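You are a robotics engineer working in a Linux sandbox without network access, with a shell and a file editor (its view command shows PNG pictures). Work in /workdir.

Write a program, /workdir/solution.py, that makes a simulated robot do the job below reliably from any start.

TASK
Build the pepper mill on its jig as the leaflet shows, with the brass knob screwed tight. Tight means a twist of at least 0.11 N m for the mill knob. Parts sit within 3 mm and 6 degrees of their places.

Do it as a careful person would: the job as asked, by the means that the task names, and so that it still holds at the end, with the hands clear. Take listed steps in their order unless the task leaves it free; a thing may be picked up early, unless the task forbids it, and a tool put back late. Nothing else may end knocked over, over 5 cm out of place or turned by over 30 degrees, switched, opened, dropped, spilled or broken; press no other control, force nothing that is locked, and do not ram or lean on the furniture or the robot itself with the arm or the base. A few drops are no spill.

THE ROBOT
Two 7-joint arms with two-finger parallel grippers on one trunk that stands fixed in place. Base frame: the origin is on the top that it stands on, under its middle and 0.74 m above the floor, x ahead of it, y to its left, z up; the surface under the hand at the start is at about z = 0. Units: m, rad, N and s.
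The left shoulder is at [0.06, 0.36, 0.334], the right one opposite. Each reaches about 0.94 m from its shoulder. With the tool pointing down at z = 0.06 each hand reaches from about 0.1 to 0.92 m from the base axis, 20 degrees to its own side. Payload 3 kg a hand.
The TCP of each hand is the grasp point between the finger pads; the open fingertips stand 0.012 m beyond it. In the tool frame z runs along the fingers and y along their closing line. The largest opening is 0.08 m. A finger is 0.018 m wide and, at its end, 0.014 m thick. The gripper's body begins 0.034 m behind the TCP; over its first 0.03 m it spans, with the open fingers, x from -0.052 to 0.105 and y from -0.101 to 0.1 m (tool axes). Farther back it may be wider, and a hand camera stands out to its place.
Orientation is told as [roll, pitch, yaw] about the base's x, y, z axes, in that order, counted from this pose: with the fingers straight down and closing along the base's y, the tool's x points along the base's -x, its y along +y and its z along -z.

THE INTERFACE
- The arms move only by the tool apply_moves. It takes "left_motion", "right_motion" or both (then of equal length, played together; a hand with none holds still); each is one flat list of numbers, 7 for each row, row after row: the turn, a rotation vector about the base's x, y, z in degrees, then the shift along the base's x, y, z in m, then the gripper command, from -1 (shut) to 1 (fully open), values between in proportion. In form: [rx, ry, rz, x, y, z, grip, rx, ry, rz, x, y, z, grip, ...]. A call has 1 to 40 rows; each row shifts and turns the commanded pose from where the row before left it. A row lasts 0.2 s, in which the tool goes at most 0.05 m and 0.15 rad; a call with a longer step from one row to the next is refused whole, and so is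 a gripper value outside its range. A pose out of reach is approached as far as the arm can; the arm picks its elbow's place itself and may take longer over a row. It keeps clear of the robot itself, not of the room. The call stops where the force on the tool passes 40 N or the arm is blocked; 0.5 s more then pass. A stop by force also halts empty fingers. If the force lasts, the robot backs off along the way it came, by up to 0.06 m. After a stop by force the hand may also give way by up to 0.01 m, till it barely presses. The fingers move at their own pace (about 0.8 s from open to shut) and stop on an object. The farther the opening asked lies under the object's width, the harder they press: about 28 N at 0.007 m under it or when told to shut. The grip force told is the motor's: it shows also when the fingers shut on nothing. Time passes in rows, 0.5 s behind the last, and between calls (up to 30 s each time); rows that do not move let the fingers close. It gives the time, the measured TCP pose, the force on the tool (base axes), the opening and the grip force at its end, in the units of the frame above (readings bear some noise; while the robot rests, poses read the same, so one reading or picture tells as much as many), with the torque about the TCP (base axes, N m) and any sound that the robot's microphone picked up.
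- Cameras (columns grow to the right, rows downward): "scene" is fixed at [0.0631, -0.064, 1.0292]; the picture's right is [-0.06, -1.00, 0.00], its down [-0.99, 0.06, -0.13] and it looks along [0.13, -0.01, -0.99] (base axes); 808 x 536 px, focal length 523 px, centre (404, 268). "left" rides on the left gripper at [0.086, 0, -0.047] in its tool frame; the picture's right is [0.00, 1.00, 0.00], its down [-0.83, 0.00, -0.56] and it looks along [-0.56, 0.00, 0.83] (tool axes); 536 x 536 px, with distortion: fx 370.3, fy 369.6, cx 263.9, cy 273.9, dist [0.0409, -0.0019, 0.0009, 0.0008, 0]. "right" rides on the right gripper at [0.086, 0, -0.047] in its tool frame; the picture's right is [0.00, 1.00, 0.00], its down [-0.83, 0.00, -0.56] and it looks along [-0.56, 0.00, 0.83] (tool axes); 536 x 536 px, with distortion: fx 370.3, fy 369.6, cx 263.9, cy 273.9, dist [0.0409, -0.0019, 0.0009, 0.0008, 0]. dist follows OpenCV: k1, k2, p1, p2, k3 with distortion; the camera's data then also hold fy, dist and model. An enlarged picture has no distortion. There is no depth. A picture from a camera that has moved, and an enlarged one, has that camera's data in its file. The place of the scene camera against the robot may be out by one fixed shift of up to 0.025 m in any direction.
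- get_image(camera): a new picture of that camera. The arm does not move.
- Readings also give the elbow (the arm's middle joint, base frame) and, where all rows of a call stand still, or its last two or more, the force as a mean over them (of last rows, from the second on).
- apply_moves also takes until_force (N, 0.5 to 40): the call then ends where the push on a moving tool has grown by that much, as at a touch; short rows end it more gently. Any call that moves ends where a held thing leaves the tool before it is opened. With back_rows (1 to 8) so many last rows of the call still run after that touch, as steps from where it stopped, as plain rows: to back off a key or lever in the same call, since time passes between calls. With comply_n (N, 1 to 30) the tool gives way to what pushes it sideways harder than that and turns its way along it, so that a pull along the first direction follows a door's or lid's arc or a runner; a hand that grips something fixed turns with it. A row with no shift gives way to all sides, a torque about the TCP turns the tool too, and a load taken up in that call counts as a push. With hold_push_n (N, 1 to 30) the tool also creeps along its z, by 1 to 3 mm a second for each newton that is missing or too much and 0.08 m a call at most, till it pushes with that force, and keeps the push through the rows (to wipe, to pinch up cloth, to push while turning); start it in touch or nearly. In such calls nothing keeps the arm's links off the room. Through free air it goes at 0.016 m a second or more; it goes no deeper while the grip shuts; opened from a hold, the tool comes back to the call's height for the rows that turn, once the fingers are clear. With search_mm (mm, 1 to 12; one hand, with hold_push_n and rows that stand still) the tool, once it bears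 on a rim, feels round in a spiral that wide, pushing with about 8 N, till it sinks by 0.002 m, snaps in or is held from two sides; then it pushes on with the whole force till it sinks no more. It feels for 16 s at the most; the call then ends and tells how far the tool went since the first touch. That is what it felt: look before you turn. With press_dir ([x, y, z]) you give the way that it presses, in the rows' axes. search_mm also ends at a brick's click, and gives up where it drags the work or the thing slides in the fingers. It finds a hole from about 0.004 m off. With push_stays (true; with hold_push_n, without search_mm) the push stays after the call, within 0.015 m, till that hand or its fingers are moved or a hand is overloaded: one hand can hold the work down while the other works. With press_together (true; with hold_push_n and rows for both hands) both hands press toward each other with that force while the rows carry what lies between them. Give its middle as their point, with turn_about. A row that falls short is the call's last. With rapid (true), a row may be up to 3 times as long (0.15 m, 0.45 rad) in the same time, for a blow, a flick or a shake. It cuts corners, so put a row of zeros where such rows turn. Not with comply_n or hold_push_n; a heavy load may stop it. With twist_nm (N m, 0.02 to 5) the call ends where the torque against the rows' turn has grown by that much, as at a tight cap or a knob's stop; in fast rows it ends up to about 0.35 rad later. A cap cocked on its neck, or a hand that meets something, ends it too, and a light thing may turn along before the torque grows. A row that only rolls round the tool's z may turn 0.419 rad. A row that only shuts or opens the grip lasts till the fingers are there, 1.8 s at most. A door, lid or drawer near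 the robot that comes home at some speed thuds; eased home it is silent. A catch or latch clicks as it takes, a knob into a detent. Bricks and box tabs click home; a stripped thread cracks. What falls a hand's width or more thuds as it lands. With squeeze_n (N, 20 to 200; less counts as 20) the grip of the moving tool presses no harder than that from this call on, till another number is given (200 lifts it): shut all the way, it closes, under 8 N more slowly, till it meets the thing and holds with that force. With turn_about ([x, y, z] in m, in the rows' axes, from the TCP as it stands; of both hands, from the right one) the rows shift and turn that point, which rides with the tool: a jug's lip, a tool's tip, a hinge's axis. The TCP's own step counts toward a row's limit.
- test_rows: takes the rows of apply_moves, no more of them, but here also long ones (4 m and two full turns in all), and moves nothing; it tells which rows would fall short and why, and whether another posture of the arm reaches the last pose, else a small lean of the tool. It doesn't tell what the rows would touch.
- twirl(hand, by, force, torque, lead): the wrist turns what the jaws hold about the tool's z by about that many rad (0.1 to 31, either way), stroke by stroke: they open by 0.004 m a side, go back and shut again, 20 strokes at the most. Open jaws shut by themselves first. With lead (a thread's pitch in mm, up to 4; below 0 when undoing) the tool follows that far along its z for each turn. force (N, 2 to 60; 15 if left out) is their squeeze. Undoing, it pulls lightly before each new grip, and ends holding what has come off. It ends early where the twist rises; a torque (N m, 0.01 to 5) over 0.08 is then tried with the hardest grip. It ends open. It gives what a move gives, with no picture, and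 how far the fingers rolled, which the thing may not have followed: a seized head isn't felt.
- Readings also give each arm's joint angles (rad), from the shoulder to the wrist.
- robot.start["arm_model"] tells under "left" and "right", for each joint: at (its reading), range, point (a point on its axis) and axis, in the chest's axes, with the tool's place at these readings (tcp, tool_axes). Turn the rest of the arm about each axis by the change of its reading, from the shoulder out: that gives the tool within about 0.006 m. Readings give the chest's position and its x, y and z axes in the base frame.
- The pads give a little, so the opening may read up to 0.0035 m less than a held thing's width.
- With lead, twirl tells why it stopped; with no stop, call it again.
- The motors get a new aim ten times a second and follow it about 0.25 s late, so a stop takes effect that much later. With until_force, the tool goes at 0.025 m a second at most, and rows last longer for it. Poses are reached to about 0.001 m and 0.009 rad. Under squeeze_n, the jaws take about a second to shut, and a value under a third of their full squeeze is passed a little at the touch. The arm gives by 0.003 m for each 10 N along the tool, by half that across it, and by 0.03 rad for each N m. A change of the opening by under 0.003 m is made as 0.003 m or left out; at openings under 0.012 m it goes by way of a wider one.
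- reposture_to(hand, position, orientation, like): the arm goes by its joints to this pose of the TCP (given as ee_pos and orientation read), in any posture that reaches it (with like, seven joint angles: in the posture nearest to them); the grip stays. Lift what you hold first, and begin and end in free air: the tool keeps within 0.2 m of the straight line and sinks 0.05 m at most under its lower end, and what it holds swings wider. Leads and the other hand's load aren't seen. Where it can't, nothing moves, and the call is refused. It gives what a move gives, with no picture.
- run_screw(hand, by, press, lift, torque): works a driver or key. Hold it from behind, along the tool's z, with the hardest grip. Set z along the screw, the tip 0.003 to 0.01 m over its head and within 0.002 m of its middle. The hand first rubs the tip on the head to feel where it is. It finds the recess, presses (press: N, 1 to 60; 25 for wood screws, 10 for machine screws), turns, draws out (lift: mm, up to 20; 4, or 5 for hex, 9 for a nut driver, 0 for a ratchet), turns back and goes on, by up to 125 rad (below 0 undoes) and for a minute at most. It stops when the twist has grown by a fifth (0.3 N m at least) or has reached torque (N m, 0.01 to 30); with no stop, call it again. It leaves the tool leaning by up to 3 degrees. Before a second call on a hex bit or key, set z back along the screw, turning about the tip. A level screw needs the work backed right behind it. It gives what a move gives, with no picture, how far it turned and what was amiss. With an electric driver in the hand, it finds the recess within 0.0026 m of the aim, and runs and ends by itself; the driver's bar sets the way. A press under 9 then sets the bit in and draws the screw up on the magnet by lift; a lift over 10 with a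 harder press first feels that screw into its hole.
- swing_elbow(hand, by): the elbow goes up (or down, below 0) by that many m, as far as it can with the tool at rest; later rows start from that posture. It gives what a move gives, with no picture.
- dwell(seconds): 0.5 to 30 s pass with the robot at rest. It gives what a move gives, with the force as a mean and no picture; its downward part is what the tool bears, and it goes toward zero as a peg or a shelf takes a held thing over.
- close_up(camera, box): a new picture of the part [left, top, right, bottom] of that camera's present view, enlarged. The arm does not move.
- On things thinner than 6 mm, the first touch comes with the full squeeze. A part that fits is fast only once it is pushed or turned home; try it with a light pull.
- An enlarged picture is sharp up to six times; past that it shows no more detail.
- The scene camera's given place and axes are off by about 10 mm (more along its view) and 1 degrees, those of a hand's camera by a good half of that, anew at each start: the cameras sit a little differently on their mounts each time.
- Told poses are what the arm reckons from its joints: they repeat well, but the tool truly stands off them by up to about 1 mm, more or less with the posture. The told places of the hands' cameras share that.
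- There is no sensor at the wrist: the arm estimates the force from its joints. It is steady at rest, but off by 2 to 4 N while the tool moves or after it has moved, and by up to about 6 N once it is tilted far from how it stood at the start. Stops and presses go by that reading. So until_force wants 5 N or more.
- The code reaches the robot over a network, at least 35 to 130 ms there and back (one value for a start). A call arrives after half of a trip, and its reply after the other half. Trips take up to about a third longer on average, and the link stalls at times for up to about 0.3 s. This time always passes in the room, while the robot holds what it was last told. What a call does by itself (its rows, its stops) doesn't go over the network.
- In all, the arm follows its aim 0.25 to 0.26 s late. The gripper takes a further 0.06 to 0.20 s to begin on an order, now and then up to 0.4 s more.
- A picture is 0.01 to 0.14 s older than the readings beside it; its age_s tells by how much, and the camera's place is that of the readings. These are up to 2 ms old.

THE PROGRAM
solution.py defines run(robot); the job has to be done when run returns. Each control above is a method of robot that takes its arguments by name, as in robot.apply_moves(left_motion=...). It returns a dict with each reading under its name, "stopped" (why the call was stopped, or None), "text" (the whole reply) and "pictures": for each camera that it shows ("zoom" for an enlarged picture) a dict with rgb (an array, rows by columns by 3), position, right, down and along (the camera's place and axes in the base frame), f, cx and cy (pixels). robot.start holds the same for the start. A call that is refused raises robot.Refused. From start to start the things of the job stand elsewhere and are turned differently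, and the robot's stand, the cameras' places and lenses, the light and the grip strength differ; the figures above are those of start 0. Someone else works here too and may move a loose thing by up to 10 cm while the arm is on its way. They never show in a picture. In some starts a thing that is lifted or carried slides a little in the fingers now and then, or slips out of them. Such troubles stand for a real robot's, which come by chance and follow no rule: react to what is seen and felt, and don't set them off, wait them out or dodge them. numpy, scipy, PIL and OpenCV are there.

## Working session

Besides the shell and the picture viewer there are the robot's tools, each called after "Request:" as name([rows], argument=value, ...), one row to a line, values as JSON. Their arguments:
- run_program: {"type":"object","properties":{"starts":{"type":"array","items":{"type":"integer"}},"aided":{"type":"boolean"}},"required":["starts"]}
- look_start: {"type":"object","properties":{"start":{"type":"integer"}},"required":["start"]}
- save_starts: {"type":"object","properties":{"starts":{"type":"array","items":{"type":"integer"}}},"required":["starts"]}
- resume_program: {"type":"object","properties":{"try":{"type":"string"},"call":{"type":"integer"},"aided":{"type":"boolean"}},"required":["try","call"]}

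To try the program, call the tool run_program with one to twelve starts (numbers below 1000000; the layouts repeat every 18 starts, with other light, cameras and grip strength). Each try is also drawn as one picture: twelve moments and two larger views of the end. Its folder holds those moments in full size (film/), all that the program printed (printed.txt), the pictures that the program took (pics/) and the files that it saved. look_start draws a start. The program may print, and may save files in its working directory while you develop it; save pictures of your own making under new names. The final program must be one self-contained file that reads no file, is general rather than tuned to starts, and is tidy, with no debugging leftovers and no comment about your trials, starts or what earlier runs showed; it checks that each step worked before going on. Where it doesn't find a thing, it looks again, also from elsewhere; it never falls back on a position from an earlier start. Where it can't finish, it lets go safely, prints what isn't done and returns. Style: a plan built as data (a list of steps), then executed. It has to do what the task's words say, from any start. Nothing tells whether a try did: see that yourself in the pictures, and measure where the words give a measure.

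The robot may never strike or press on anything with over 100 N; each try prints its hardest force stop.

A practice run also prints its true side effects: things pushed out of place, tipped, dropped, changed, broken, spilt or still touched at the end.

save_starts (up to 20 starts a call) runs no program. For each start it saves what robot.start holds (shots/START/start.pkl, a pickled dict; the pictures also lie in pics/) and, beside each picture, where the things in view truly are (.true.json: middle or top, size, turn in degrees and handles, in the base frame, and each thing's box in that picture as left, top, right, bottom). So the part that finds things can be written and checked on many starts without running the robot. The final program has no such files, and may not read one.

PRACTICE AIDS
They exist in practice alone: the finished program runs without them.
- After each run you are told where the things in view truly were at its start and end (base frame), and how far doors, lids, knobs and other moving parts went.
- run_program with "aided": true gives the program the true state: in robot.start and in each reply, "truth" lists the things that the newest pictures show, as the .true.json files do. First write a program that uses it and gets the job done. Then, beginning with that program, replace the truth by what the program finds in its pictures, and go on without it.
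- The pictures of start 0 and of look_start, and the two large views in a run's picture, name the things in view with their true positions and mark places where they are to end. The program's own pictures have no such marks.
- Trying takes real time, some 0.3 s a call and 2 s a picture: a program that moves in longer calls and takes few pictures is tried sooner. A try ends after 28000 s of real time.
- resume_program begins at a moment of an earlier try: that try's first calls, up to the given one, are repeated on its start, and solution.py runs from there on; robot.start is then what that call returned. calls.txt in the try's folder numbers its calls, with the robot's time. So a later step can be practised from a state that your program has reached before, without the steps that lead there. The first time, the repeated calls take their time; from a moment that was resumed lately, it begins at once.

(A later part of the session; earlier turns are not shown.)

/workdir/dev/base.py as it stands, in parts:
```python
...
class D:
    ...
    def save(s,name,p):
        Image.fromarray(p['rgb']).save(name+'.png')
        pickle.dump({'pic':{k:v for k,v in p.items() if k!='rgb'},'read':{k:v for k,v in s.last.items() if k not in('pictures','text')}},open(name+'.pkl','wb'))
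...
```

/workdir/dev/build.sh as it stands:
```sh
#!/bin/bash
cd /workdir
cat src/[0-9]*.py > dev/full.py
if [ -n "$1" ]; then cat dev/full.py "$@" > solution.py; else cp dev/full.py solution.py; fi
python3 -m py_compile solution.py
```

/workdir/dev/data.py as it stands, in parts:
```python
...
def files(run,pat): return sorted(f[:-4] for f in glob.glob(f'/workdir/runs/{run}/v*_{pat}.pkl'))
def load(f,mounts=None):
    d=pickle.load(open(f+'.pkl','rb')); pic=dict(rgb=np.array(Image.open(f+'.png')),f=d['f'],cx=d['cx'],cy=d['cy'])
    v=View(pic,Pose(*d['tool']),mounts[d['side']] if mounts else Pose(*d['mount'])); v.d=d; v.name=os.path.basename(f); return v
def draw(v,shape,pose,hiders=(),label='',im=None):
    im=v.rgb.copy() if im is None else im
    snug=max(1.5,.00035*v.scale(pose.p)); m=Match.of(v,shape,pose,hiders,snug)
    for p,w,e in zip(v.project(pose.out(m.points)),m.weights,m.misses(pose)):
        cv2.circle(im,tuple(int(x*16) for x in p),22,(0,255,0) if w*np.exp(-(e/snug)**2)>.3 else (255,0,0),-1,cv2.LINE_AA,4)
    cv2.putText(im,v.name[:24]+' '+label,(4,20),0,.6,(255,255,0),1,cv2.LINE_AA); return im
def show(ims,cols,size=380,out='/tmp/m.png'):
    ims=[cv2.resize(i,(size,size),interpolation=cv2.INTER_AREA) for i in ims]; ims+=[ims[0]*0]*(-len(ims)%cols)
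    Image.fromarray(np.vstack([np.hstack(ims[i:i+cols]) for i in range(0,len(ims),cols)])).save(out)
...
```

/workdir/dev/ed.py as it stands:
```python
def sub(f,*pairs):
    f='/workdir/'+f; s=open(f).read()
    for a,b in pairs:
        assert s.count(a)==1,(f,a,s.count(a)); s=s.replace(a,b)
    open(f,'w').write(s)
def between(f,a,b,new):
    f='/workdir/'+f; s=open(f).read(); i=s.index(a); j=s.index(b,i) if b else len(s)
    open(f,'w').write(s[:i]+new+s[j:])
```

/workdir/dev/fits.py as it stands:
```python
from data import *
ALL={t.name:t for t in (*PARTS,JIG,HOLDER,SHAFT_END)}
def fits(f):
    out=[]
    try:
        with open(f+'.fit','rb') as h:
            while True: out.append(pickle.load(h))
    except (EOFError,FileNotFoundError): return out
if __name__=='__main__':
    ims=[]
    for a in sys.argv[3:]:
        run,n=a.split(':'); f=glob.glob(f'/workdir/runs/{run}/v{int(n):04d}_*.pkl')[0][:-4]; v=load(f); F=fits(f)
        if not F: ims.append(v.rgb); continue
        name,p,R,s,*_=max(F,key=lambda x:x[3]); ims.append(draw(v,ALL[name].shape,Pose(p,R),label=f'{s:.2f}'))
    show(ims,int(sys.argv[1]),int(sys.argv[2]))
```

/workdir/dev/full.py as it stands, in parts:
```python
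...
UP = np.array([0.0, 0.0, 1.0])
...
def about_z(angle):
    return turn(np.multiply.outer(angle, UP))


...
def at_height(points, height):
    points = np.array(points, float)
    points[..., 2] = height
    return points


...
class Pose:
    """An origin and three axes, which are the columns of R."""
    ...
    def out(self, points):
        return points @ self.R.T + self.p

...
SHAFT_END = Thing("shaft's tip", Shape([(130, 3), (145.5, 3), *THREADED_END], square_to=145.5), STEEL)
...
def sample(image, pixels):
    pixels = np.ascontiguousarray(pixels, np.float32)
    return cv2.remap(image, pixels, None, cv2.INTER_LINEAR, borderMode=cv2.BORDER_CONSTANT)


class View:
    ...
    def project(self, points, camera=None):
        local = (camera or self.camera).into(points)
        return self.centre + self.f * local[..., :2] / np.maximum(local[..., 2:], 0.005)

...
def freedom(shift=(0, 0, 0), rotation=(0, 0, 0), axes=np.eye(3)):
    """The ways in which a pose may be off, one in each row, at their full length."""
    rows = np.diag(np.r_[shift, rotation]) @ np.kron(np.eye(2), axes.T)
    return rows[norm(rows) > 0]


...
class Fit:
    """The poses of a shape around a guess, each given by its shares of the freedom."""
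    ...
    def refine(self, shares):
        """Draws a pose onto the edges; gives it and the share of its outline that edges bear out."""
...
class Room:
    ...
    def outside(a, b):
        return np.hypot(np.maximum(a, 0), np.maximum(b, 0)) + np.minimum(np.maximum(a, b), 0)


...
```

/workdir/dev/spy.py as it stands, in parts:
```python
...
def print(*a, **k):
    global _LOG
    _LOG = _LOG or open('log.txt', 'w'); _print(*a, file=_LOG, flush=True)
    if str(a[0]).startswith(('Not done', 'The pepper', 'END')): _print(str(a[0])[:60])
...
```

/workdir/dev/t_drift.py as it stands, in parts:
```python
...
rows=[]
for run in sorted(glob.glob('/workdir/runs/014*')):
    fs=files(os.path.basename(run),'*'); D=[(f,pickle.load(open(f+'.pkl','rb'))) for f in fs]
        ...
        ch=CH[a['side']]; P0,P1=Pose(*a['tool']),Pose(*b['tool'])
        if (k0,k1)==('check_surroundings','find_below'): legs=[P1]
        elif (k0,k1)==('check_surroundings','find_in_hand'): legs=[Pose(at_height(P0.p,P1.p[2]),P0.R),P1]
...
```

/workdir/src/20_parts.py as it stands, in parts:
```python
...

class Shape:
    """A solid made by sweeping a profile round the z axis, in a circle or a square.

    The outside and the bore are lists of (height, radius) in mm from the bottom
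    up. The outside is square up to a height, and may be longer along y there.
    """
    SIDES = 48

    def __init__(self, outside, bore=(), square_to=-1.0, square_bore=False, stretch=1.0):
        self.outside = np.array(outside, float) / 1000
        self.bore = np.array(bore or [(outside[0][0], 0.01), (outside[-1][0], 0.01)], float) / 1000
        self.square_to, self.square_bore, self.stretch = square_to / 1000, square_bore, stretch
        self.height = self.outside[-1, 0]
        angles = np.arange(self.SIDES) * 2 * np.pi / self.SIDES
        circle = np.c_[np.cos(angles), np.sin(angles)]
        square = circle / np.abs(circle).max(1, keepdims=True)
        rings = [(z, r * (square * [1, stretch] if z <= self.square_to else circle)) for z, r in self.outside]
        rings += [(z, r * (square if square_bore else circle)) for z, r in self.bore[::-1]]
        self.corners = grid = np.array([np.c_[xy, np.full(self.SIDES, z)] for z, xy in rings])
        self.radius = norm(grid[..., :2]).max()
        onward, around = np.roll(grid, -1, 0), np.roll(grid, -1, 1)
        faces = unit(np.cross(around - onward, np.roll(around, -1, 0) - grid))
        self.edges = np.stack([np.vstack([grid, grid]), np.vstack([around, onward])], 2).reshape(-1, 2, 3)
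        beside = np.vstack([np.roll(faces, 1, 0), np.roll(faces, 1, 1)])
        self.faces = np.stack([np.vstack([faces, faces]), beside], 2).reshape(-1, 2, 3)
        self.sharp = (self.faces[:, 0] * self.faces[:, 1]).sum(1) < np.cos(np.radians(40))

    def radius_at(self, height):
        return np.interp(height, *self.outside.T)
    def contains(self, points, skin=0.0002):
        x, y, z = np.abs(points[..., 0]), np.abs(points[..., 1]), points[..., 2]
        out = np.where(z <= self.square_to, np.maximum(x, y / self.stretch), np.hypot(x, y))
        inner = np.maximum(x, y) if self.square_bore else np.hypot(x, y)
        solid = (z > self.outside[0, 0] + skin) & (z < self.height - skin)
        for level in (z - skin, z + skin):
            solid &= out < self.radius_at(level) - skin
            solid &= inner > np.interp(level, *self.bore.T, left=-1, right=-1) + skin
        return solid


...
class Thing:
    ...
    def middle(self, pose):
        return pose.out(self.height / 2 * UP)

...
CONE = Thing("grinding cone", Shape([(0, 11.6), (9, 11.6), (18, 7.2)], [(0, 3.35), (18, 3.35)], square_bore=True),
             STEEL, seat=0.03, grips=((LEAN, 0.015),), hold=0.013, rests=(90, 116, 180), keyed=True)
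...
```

View /tmp/m.png

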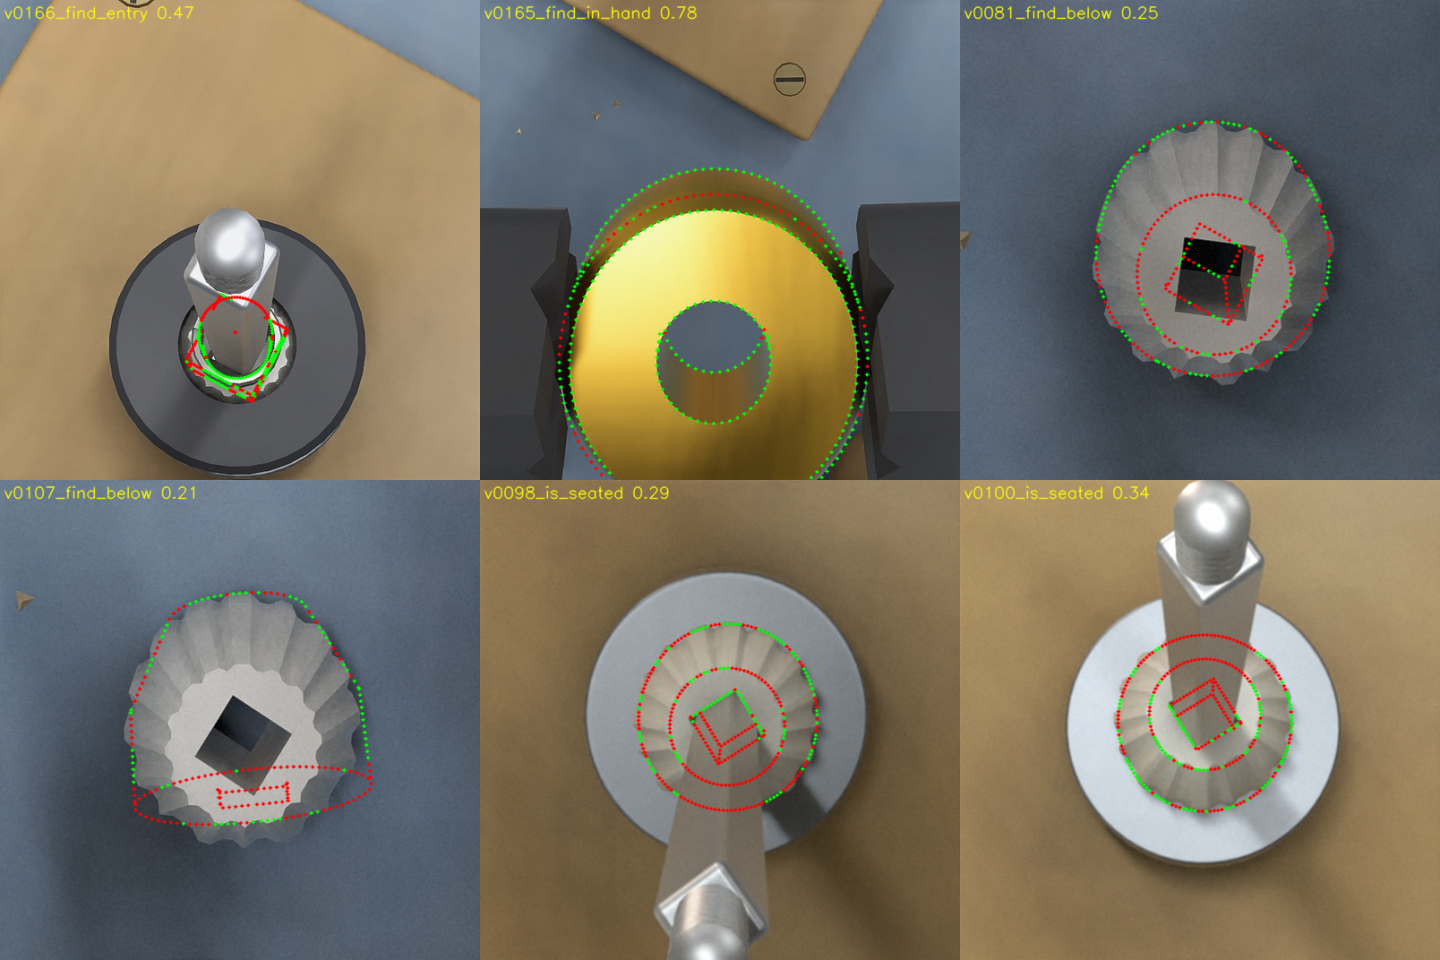

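```bash
cd /workdir; cat runs/014*/log.txt runs/011*/printed.txt | grep "shaft's tip" | sed 's/.*sup \([0-9.]*\) d \[\(.*\)\].*/\1 \2/' | awk '{d=sqrt($2*$2+$3*$3); printf "%.2f/%.1f ", $1, d}'; echo; cd dev; python3 - <<'E'
from fits import *
ims=[]
for run in('014_start22','014_start26','014_start33'):
    for f in [files(run,'find_entry')[k] for k in (1,4,8)]:
        v=load(f); name,p,R,s,*_=fits(f)[0]; im=draw(v,SHAFT_END.shape,Pose(p,R),label=f'{s:.2f}'); c=v.project(Pose(p,R).out(.15*UP)).astype(int)
        x,y=np.clip(c-130,0,536-260); ims.append(im[y:y+260,x:x+260])
for run in('014_start22','014_start26','014_start33'):
    f=[f for f in files(run,'find_in_hand') if fits(f)[0][0]=='grinding cone'][0]; ims.append(load(f).rgb)
show(ims,4,400)
E
```

```text
0.45/0.0 0.50/0.4 0.59/0.3 0.66/0.2 0.50/0.1 0.51/0.1 0.58/0.5 0.67/0.0 0.68/1.2 0.52/0.2 0.56/0.6 0.60/0.7 0.53/0.5 0.54/0.1 0.47/0.5 0.61/0.4 0.62/0.3 0.53/0.3 0.49/0.1 0.63/0.3 0.51/0.3 0.46/0.3 0.54/0.1 0.64/0.4 0.58/0.7 0.64/0.7 0.53/1.5 0.66/2.1 0.55/1.0 0.53/0.4 0.62/0.9 0.47/6.5 0.53/0.7 0.54/0.5 0.48/0.3 0.58/0.4 0.58/0.6 0.68/0.1 0.53/0.3 0.47/0.2 0.64/0.7 0.43/1.3 0.48/0.3 0.52/0.1 0.61/0.1 0.59/0.1 0.57/0.5 0.53/0.5 0.59/1.2 0.51/0.2 0.46/0.6 0.66/0.0 0.49/0.3 0.55/0.5 0.53/0.2 0.60/0.5 0.55/0.2 0.49/0.3 0.61/0.5 0.64/0.2 0.46/0.6 0.48/0.4 0.52/0.1 0.58/0.2 0.52/0.2 0.55/0.3 0.61/0.9 0.57/0.2 0.53/0.2 0.56/0.4 0.63/0.2 0.48/0.5 0.61/0.4 0.52/0.2 0.51/0.4 0.48/0.9 0.47/0.4 
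```

View /tmp/m.png

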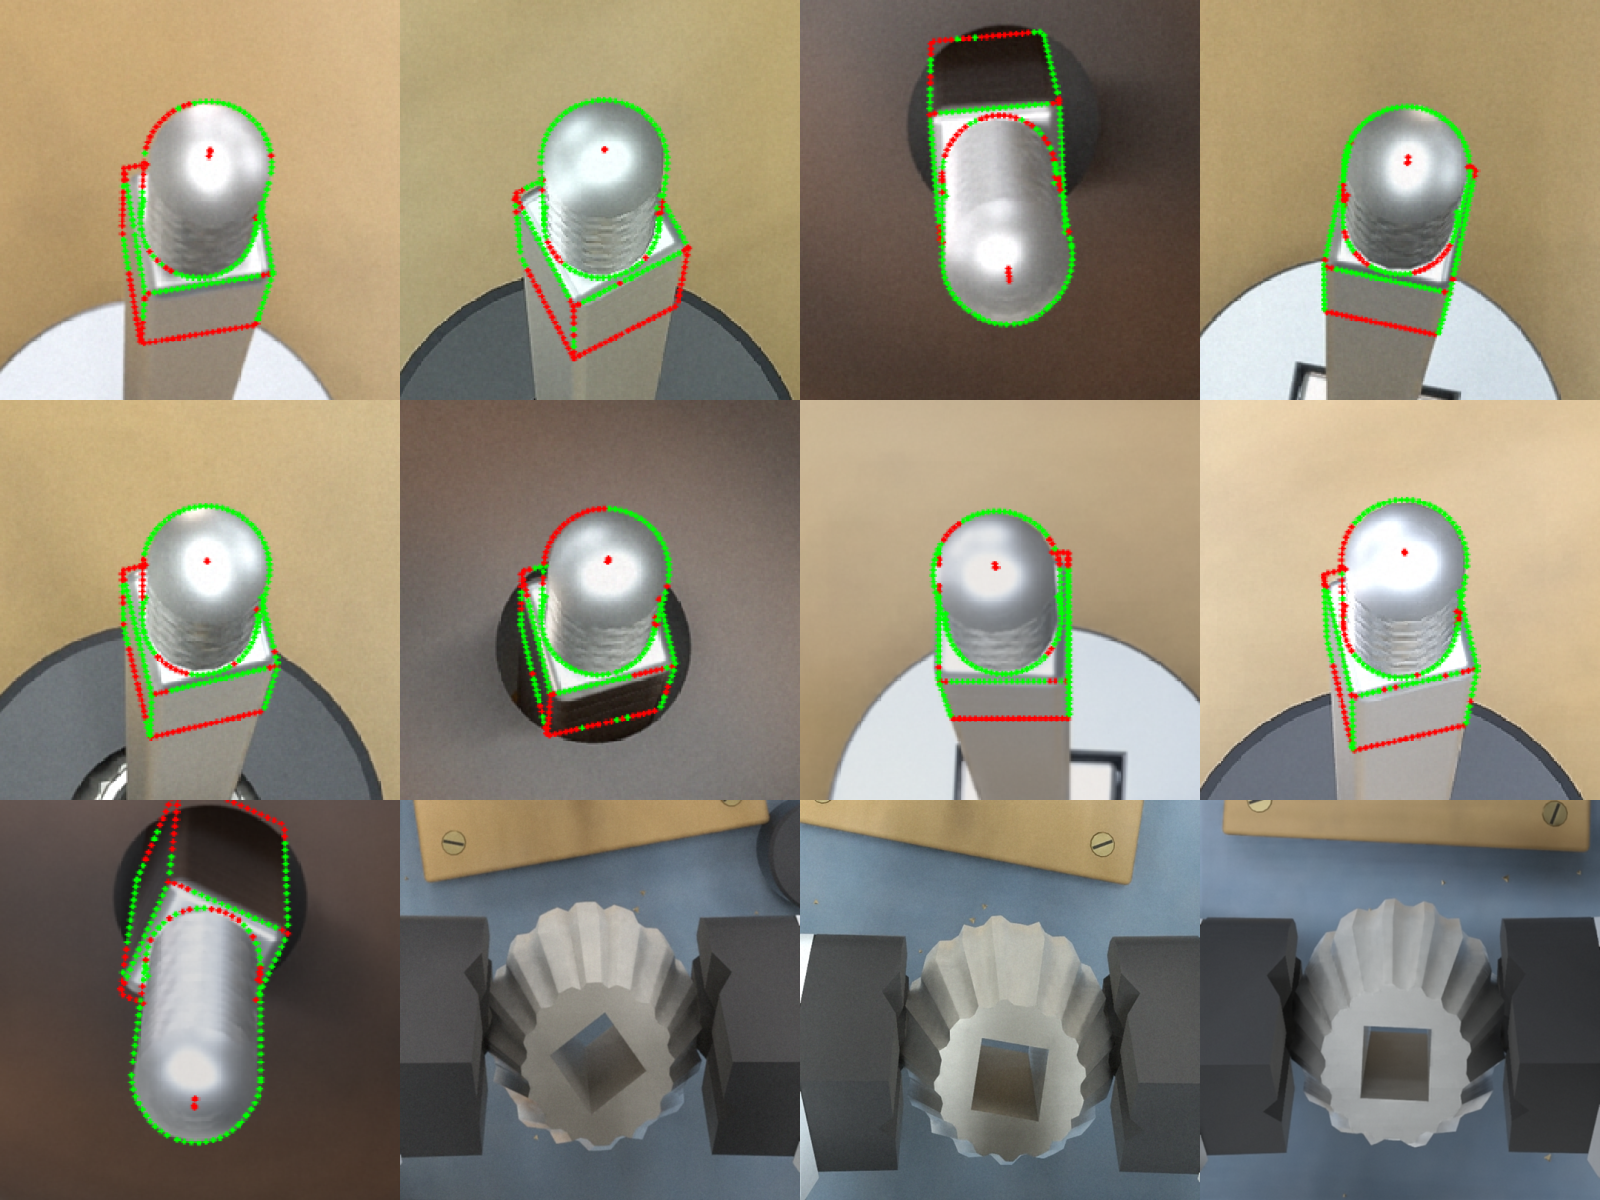

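```bash
cd /workdir/dev; python3 - <<'E'
from ed import *
between('src/20_parts.py','class Shape:','        self.corners = grid','''class Shape:
    """A solid made by sweeping a profile round the z axis, in a circle or a square.

    The outside and the bore are lists of (height, radius) in mm from the bottom
    up. The outside is square up to a height, and may be longer along y there.
    Where it is round, its radius is scaled by the factors of a pattern of ridges.
    """
    SIDES = 48

    def __init__(self, outside, bore=(), square_to=-1.0, square_bore=False, stretch=1.0, ridges=(1.0,)):
        self.outside = np.array(outside, float) / 1000
        self.bore = np.array(bore or [(outside[0][0], 0.01), (outside[-1][0], 0.01)], float) / 1000
        self.square_to, self.square_bore, self.stretch = square_to / 1000, square_bore, stretch
        self.height = self.outside[-1, 0]
        angles = np.arange(self.SIDES) * 2 * np.pi / self.SIDES
        circle = np.c_[np.cos(angles), np.sin(angles)]
        square = circle / np.abs(circle).max(1, keepdims=True)
        ridged, self.core = circle * np.resize(ridges, self.SIDES)[:, None], min(ridges)
        rings = [(z, r * (square * [1, stretch] if z <= self.square_to else ridged)) for z, r in self.outside]
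        rings += [(z, r * (square if square_bore else circle)) for z, r in self.bore[::-1]]
''')
sub('src/20_parts.py',("np.maximum(x, y / self.stretch), np.hypot(x, y))","np.maximum(x, y / self.stretch), np.hypot(x, y) / self.core)"))
E
./build.sh dev/spy.py; cat > t_cone.py <<'E'
from fits import *
import dataclasses
V=[]
for run in sorted(glob.glob('/workdir/runs/014*')):
    run=os.path.basename(run)
    for f in files(run,'find_below'):
        F=fits(f)
        if F[0][0]=='grinding cone' and F[0][3]>.2:
            v=load(f); t=v.d['truth'].get('grinding cone')
            if t and t['tilt']==0: V.append((v,Pose(at_height(F[0][1],0),about_z(np.radians(t['yaw'])))))
V=V[:10]
def score(sh,draw_=False):
    th=dataclasses.replace(CONE,shape=sh); S=[]; ims=[]
    for v,g in V:
        fit=Fit(v,sh,g,freedom((.0015,.0015,0),(0,0,.04)),(),th.middle(g)); p,s=fit.refine(np.zeros(3)); S.append(s)
        if draw_: ims.append(draw(v,sh,p,label=f'{s:.2f}')[100:470,83:453])
    if draw_: show(ims[:6],3,520)
    return np.mean(S)
def mk(x,n=48):
    Shape.SIDES=n; return Shape([(0,x[0]),(x[2],x[0]),(18,x[1])],[(0,3.35),(18,3.35)],square_bore=True,ridges=x[3:])
if __name__=='__main__':
    print(len(V),score(CONE.shape))
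    for n,pats in((48,[(1,0,0),(0,1,1),(1,.33,.33),(0,0,1),(0,1,0),(1,1,0),(1,0,1)]),(64,[(1,.5,0,.5),(0,.5,1,.5),(0,.7,1,.7),(1,.3,0,.3),(.5,1,.5,0),(.5,0,.5,1)]),(32,[(1,0),(0,1)])):
        for p in pats: print(n,p,[round(score(mk([12,7.5,9,*(1-d*(1-np.array(p)))],n)),3) for d in(.06,.09)],flush=True)
E
OMP_NUM_THREADS=1 python3 t_cone.py
```

```text
10 0.4037273264754786
48 (1, 0, 0) [np.float64(0.246), np.float64(0.225)]
48 (0, 1, 1) [np.float64(0.555), np.float64(0.424)]
48 (1, 0.33, 0.33) [np.float64(0.312), np.float64(0.246)]
48 (0, 0, 1) [np.float64(0.424), np.float64(0.37)]
48 (0, 1, 0) [np.float64(0.402), np.float64(0.336)]
48 (1, 1, 0) [np.float64(0.374), np.float64(0.287)]
48 (1, 0, 1) [np.float64(0.445), np.float64(0.338)]
64 (1, 0.5, 0, 0.5) [np.float64(0.295), np.float64(0.218)]
64 (0, 0.5, 1, 0.5) [np.float64(0.549), np.float64(0.388)]
64 (0, 0.7, 1, 0.7) [np.float64(0.538), np.float64(0.407)]
64 (1, 0.3, 0, 0.3) [np.float64(0.252), np.float64(0.228)]
64 (0.5, 1, 0.5, 0) [np.float64(0.42), np.float64(0.291)]
64 (0.5, 0, 0.5, 1) [np.float64(0.489), np.float64(0.343)]
32 (1, 0) [np.float64(0.253), np.float64(0.237)]
32 (0, 1) [np.float64(0.494), np.float64(0.456)]
```

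```bash
cd /workdir/dev; cat > t_cone2.py <<'E'
from t_cone import *
def mk(x,n):
    Shape.SIDES=n; pat=[x[3],x[4],x[5]] if n==48 else [x[3],x[4],x[5],x[6]]
    return Shape([(0,x[0]),(x[2],x[0]),(18,x[1])],[(0,x[7]),(18,x[7])],square_bore=True,ridges=pat)
n=int(sys.argv[1]); x=np.array([12,7.5,9,.94,1,1,1,3.35]) if n==48 else np.array([12,7.5,9,.94,.97,1,.97,3.35]); best=score(mk(x,n))
for k in(1,.5):
  for i,st in enumerate([.2,.2,1,.015,.015,.015,.015,.06]):
    if n==48 and i==6: continue
    for sg in(1,-1):
        while True:
            y=x.copy(); y[i]+=sg*st*k; s=score(mk(y,n))
            if s>best+.001: best,x=s,y
            else: break
print(n,best,x); n==48 and score(mk(x,n),True)
E
export OMP_NUM_THREADS=1; python3 t_cone2.py 64 & python3 t_cone2.py 48; wait
```

```text
64 0.5771710122084175 [12.2    7.5    9.     0.94   0.978  1.     0.977  3.35 ]
48 0.5720830859833149 [12.     7.5    9.     0.955  1.     1.     1.     3.35 ]
```

View /tmp/m.png

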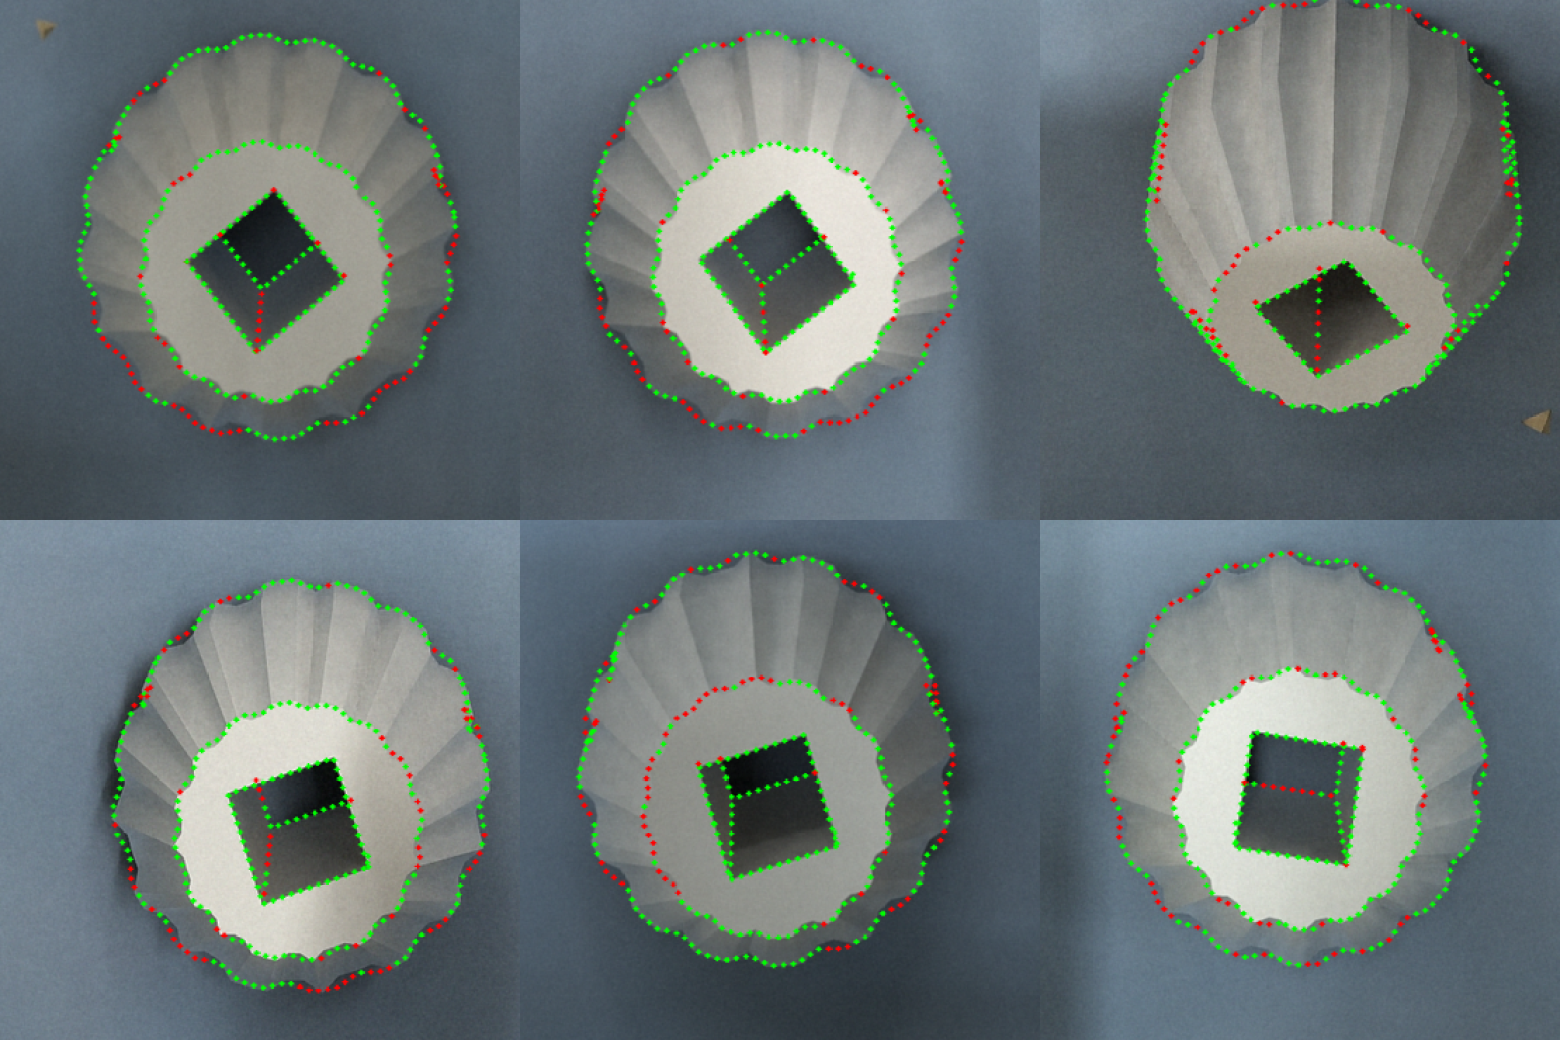

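```bash
cd /workdir/dev; cat > t_cone3.py <<'E'
from t_cone import *
th=np.linspace(0,2*np.pi,720,endpoint=False); out=[]
for v,g in V[:8]:
    sh=mk([12,7.5,9,.955,1,1]); p,s=Fit(v,sh,g,freedom((.0015,.0015,0),(0,0,.04)),(),CONE.middle(g)).refine(np.zeros(3))
    r=np.linspace(.0062,.0085,47); P=np.dstack([np.outer(r,np.cos(th)),np.outer(r,np.sin(th)),np.full((47,720),.018)])
    im=sample(v.rgb,v.project(p.out(P))).astype(float).mean(2); im=(im-im.min(0))/(np.ptp(im,axis=0)+6); out.append(np.vstack([im[::-1]*255,np.zeros((6,720))]))
im=np.vstack(out).astype(np.uint8); im[:,::180]=0
Image.fromarray(cv2.resize(im,None,fx=2,fy=1.5)).save('/tmp/m.png')
E
OMP_NUM_THREADS=1 python3 t_cone3.py
```

```text
(no output)
```

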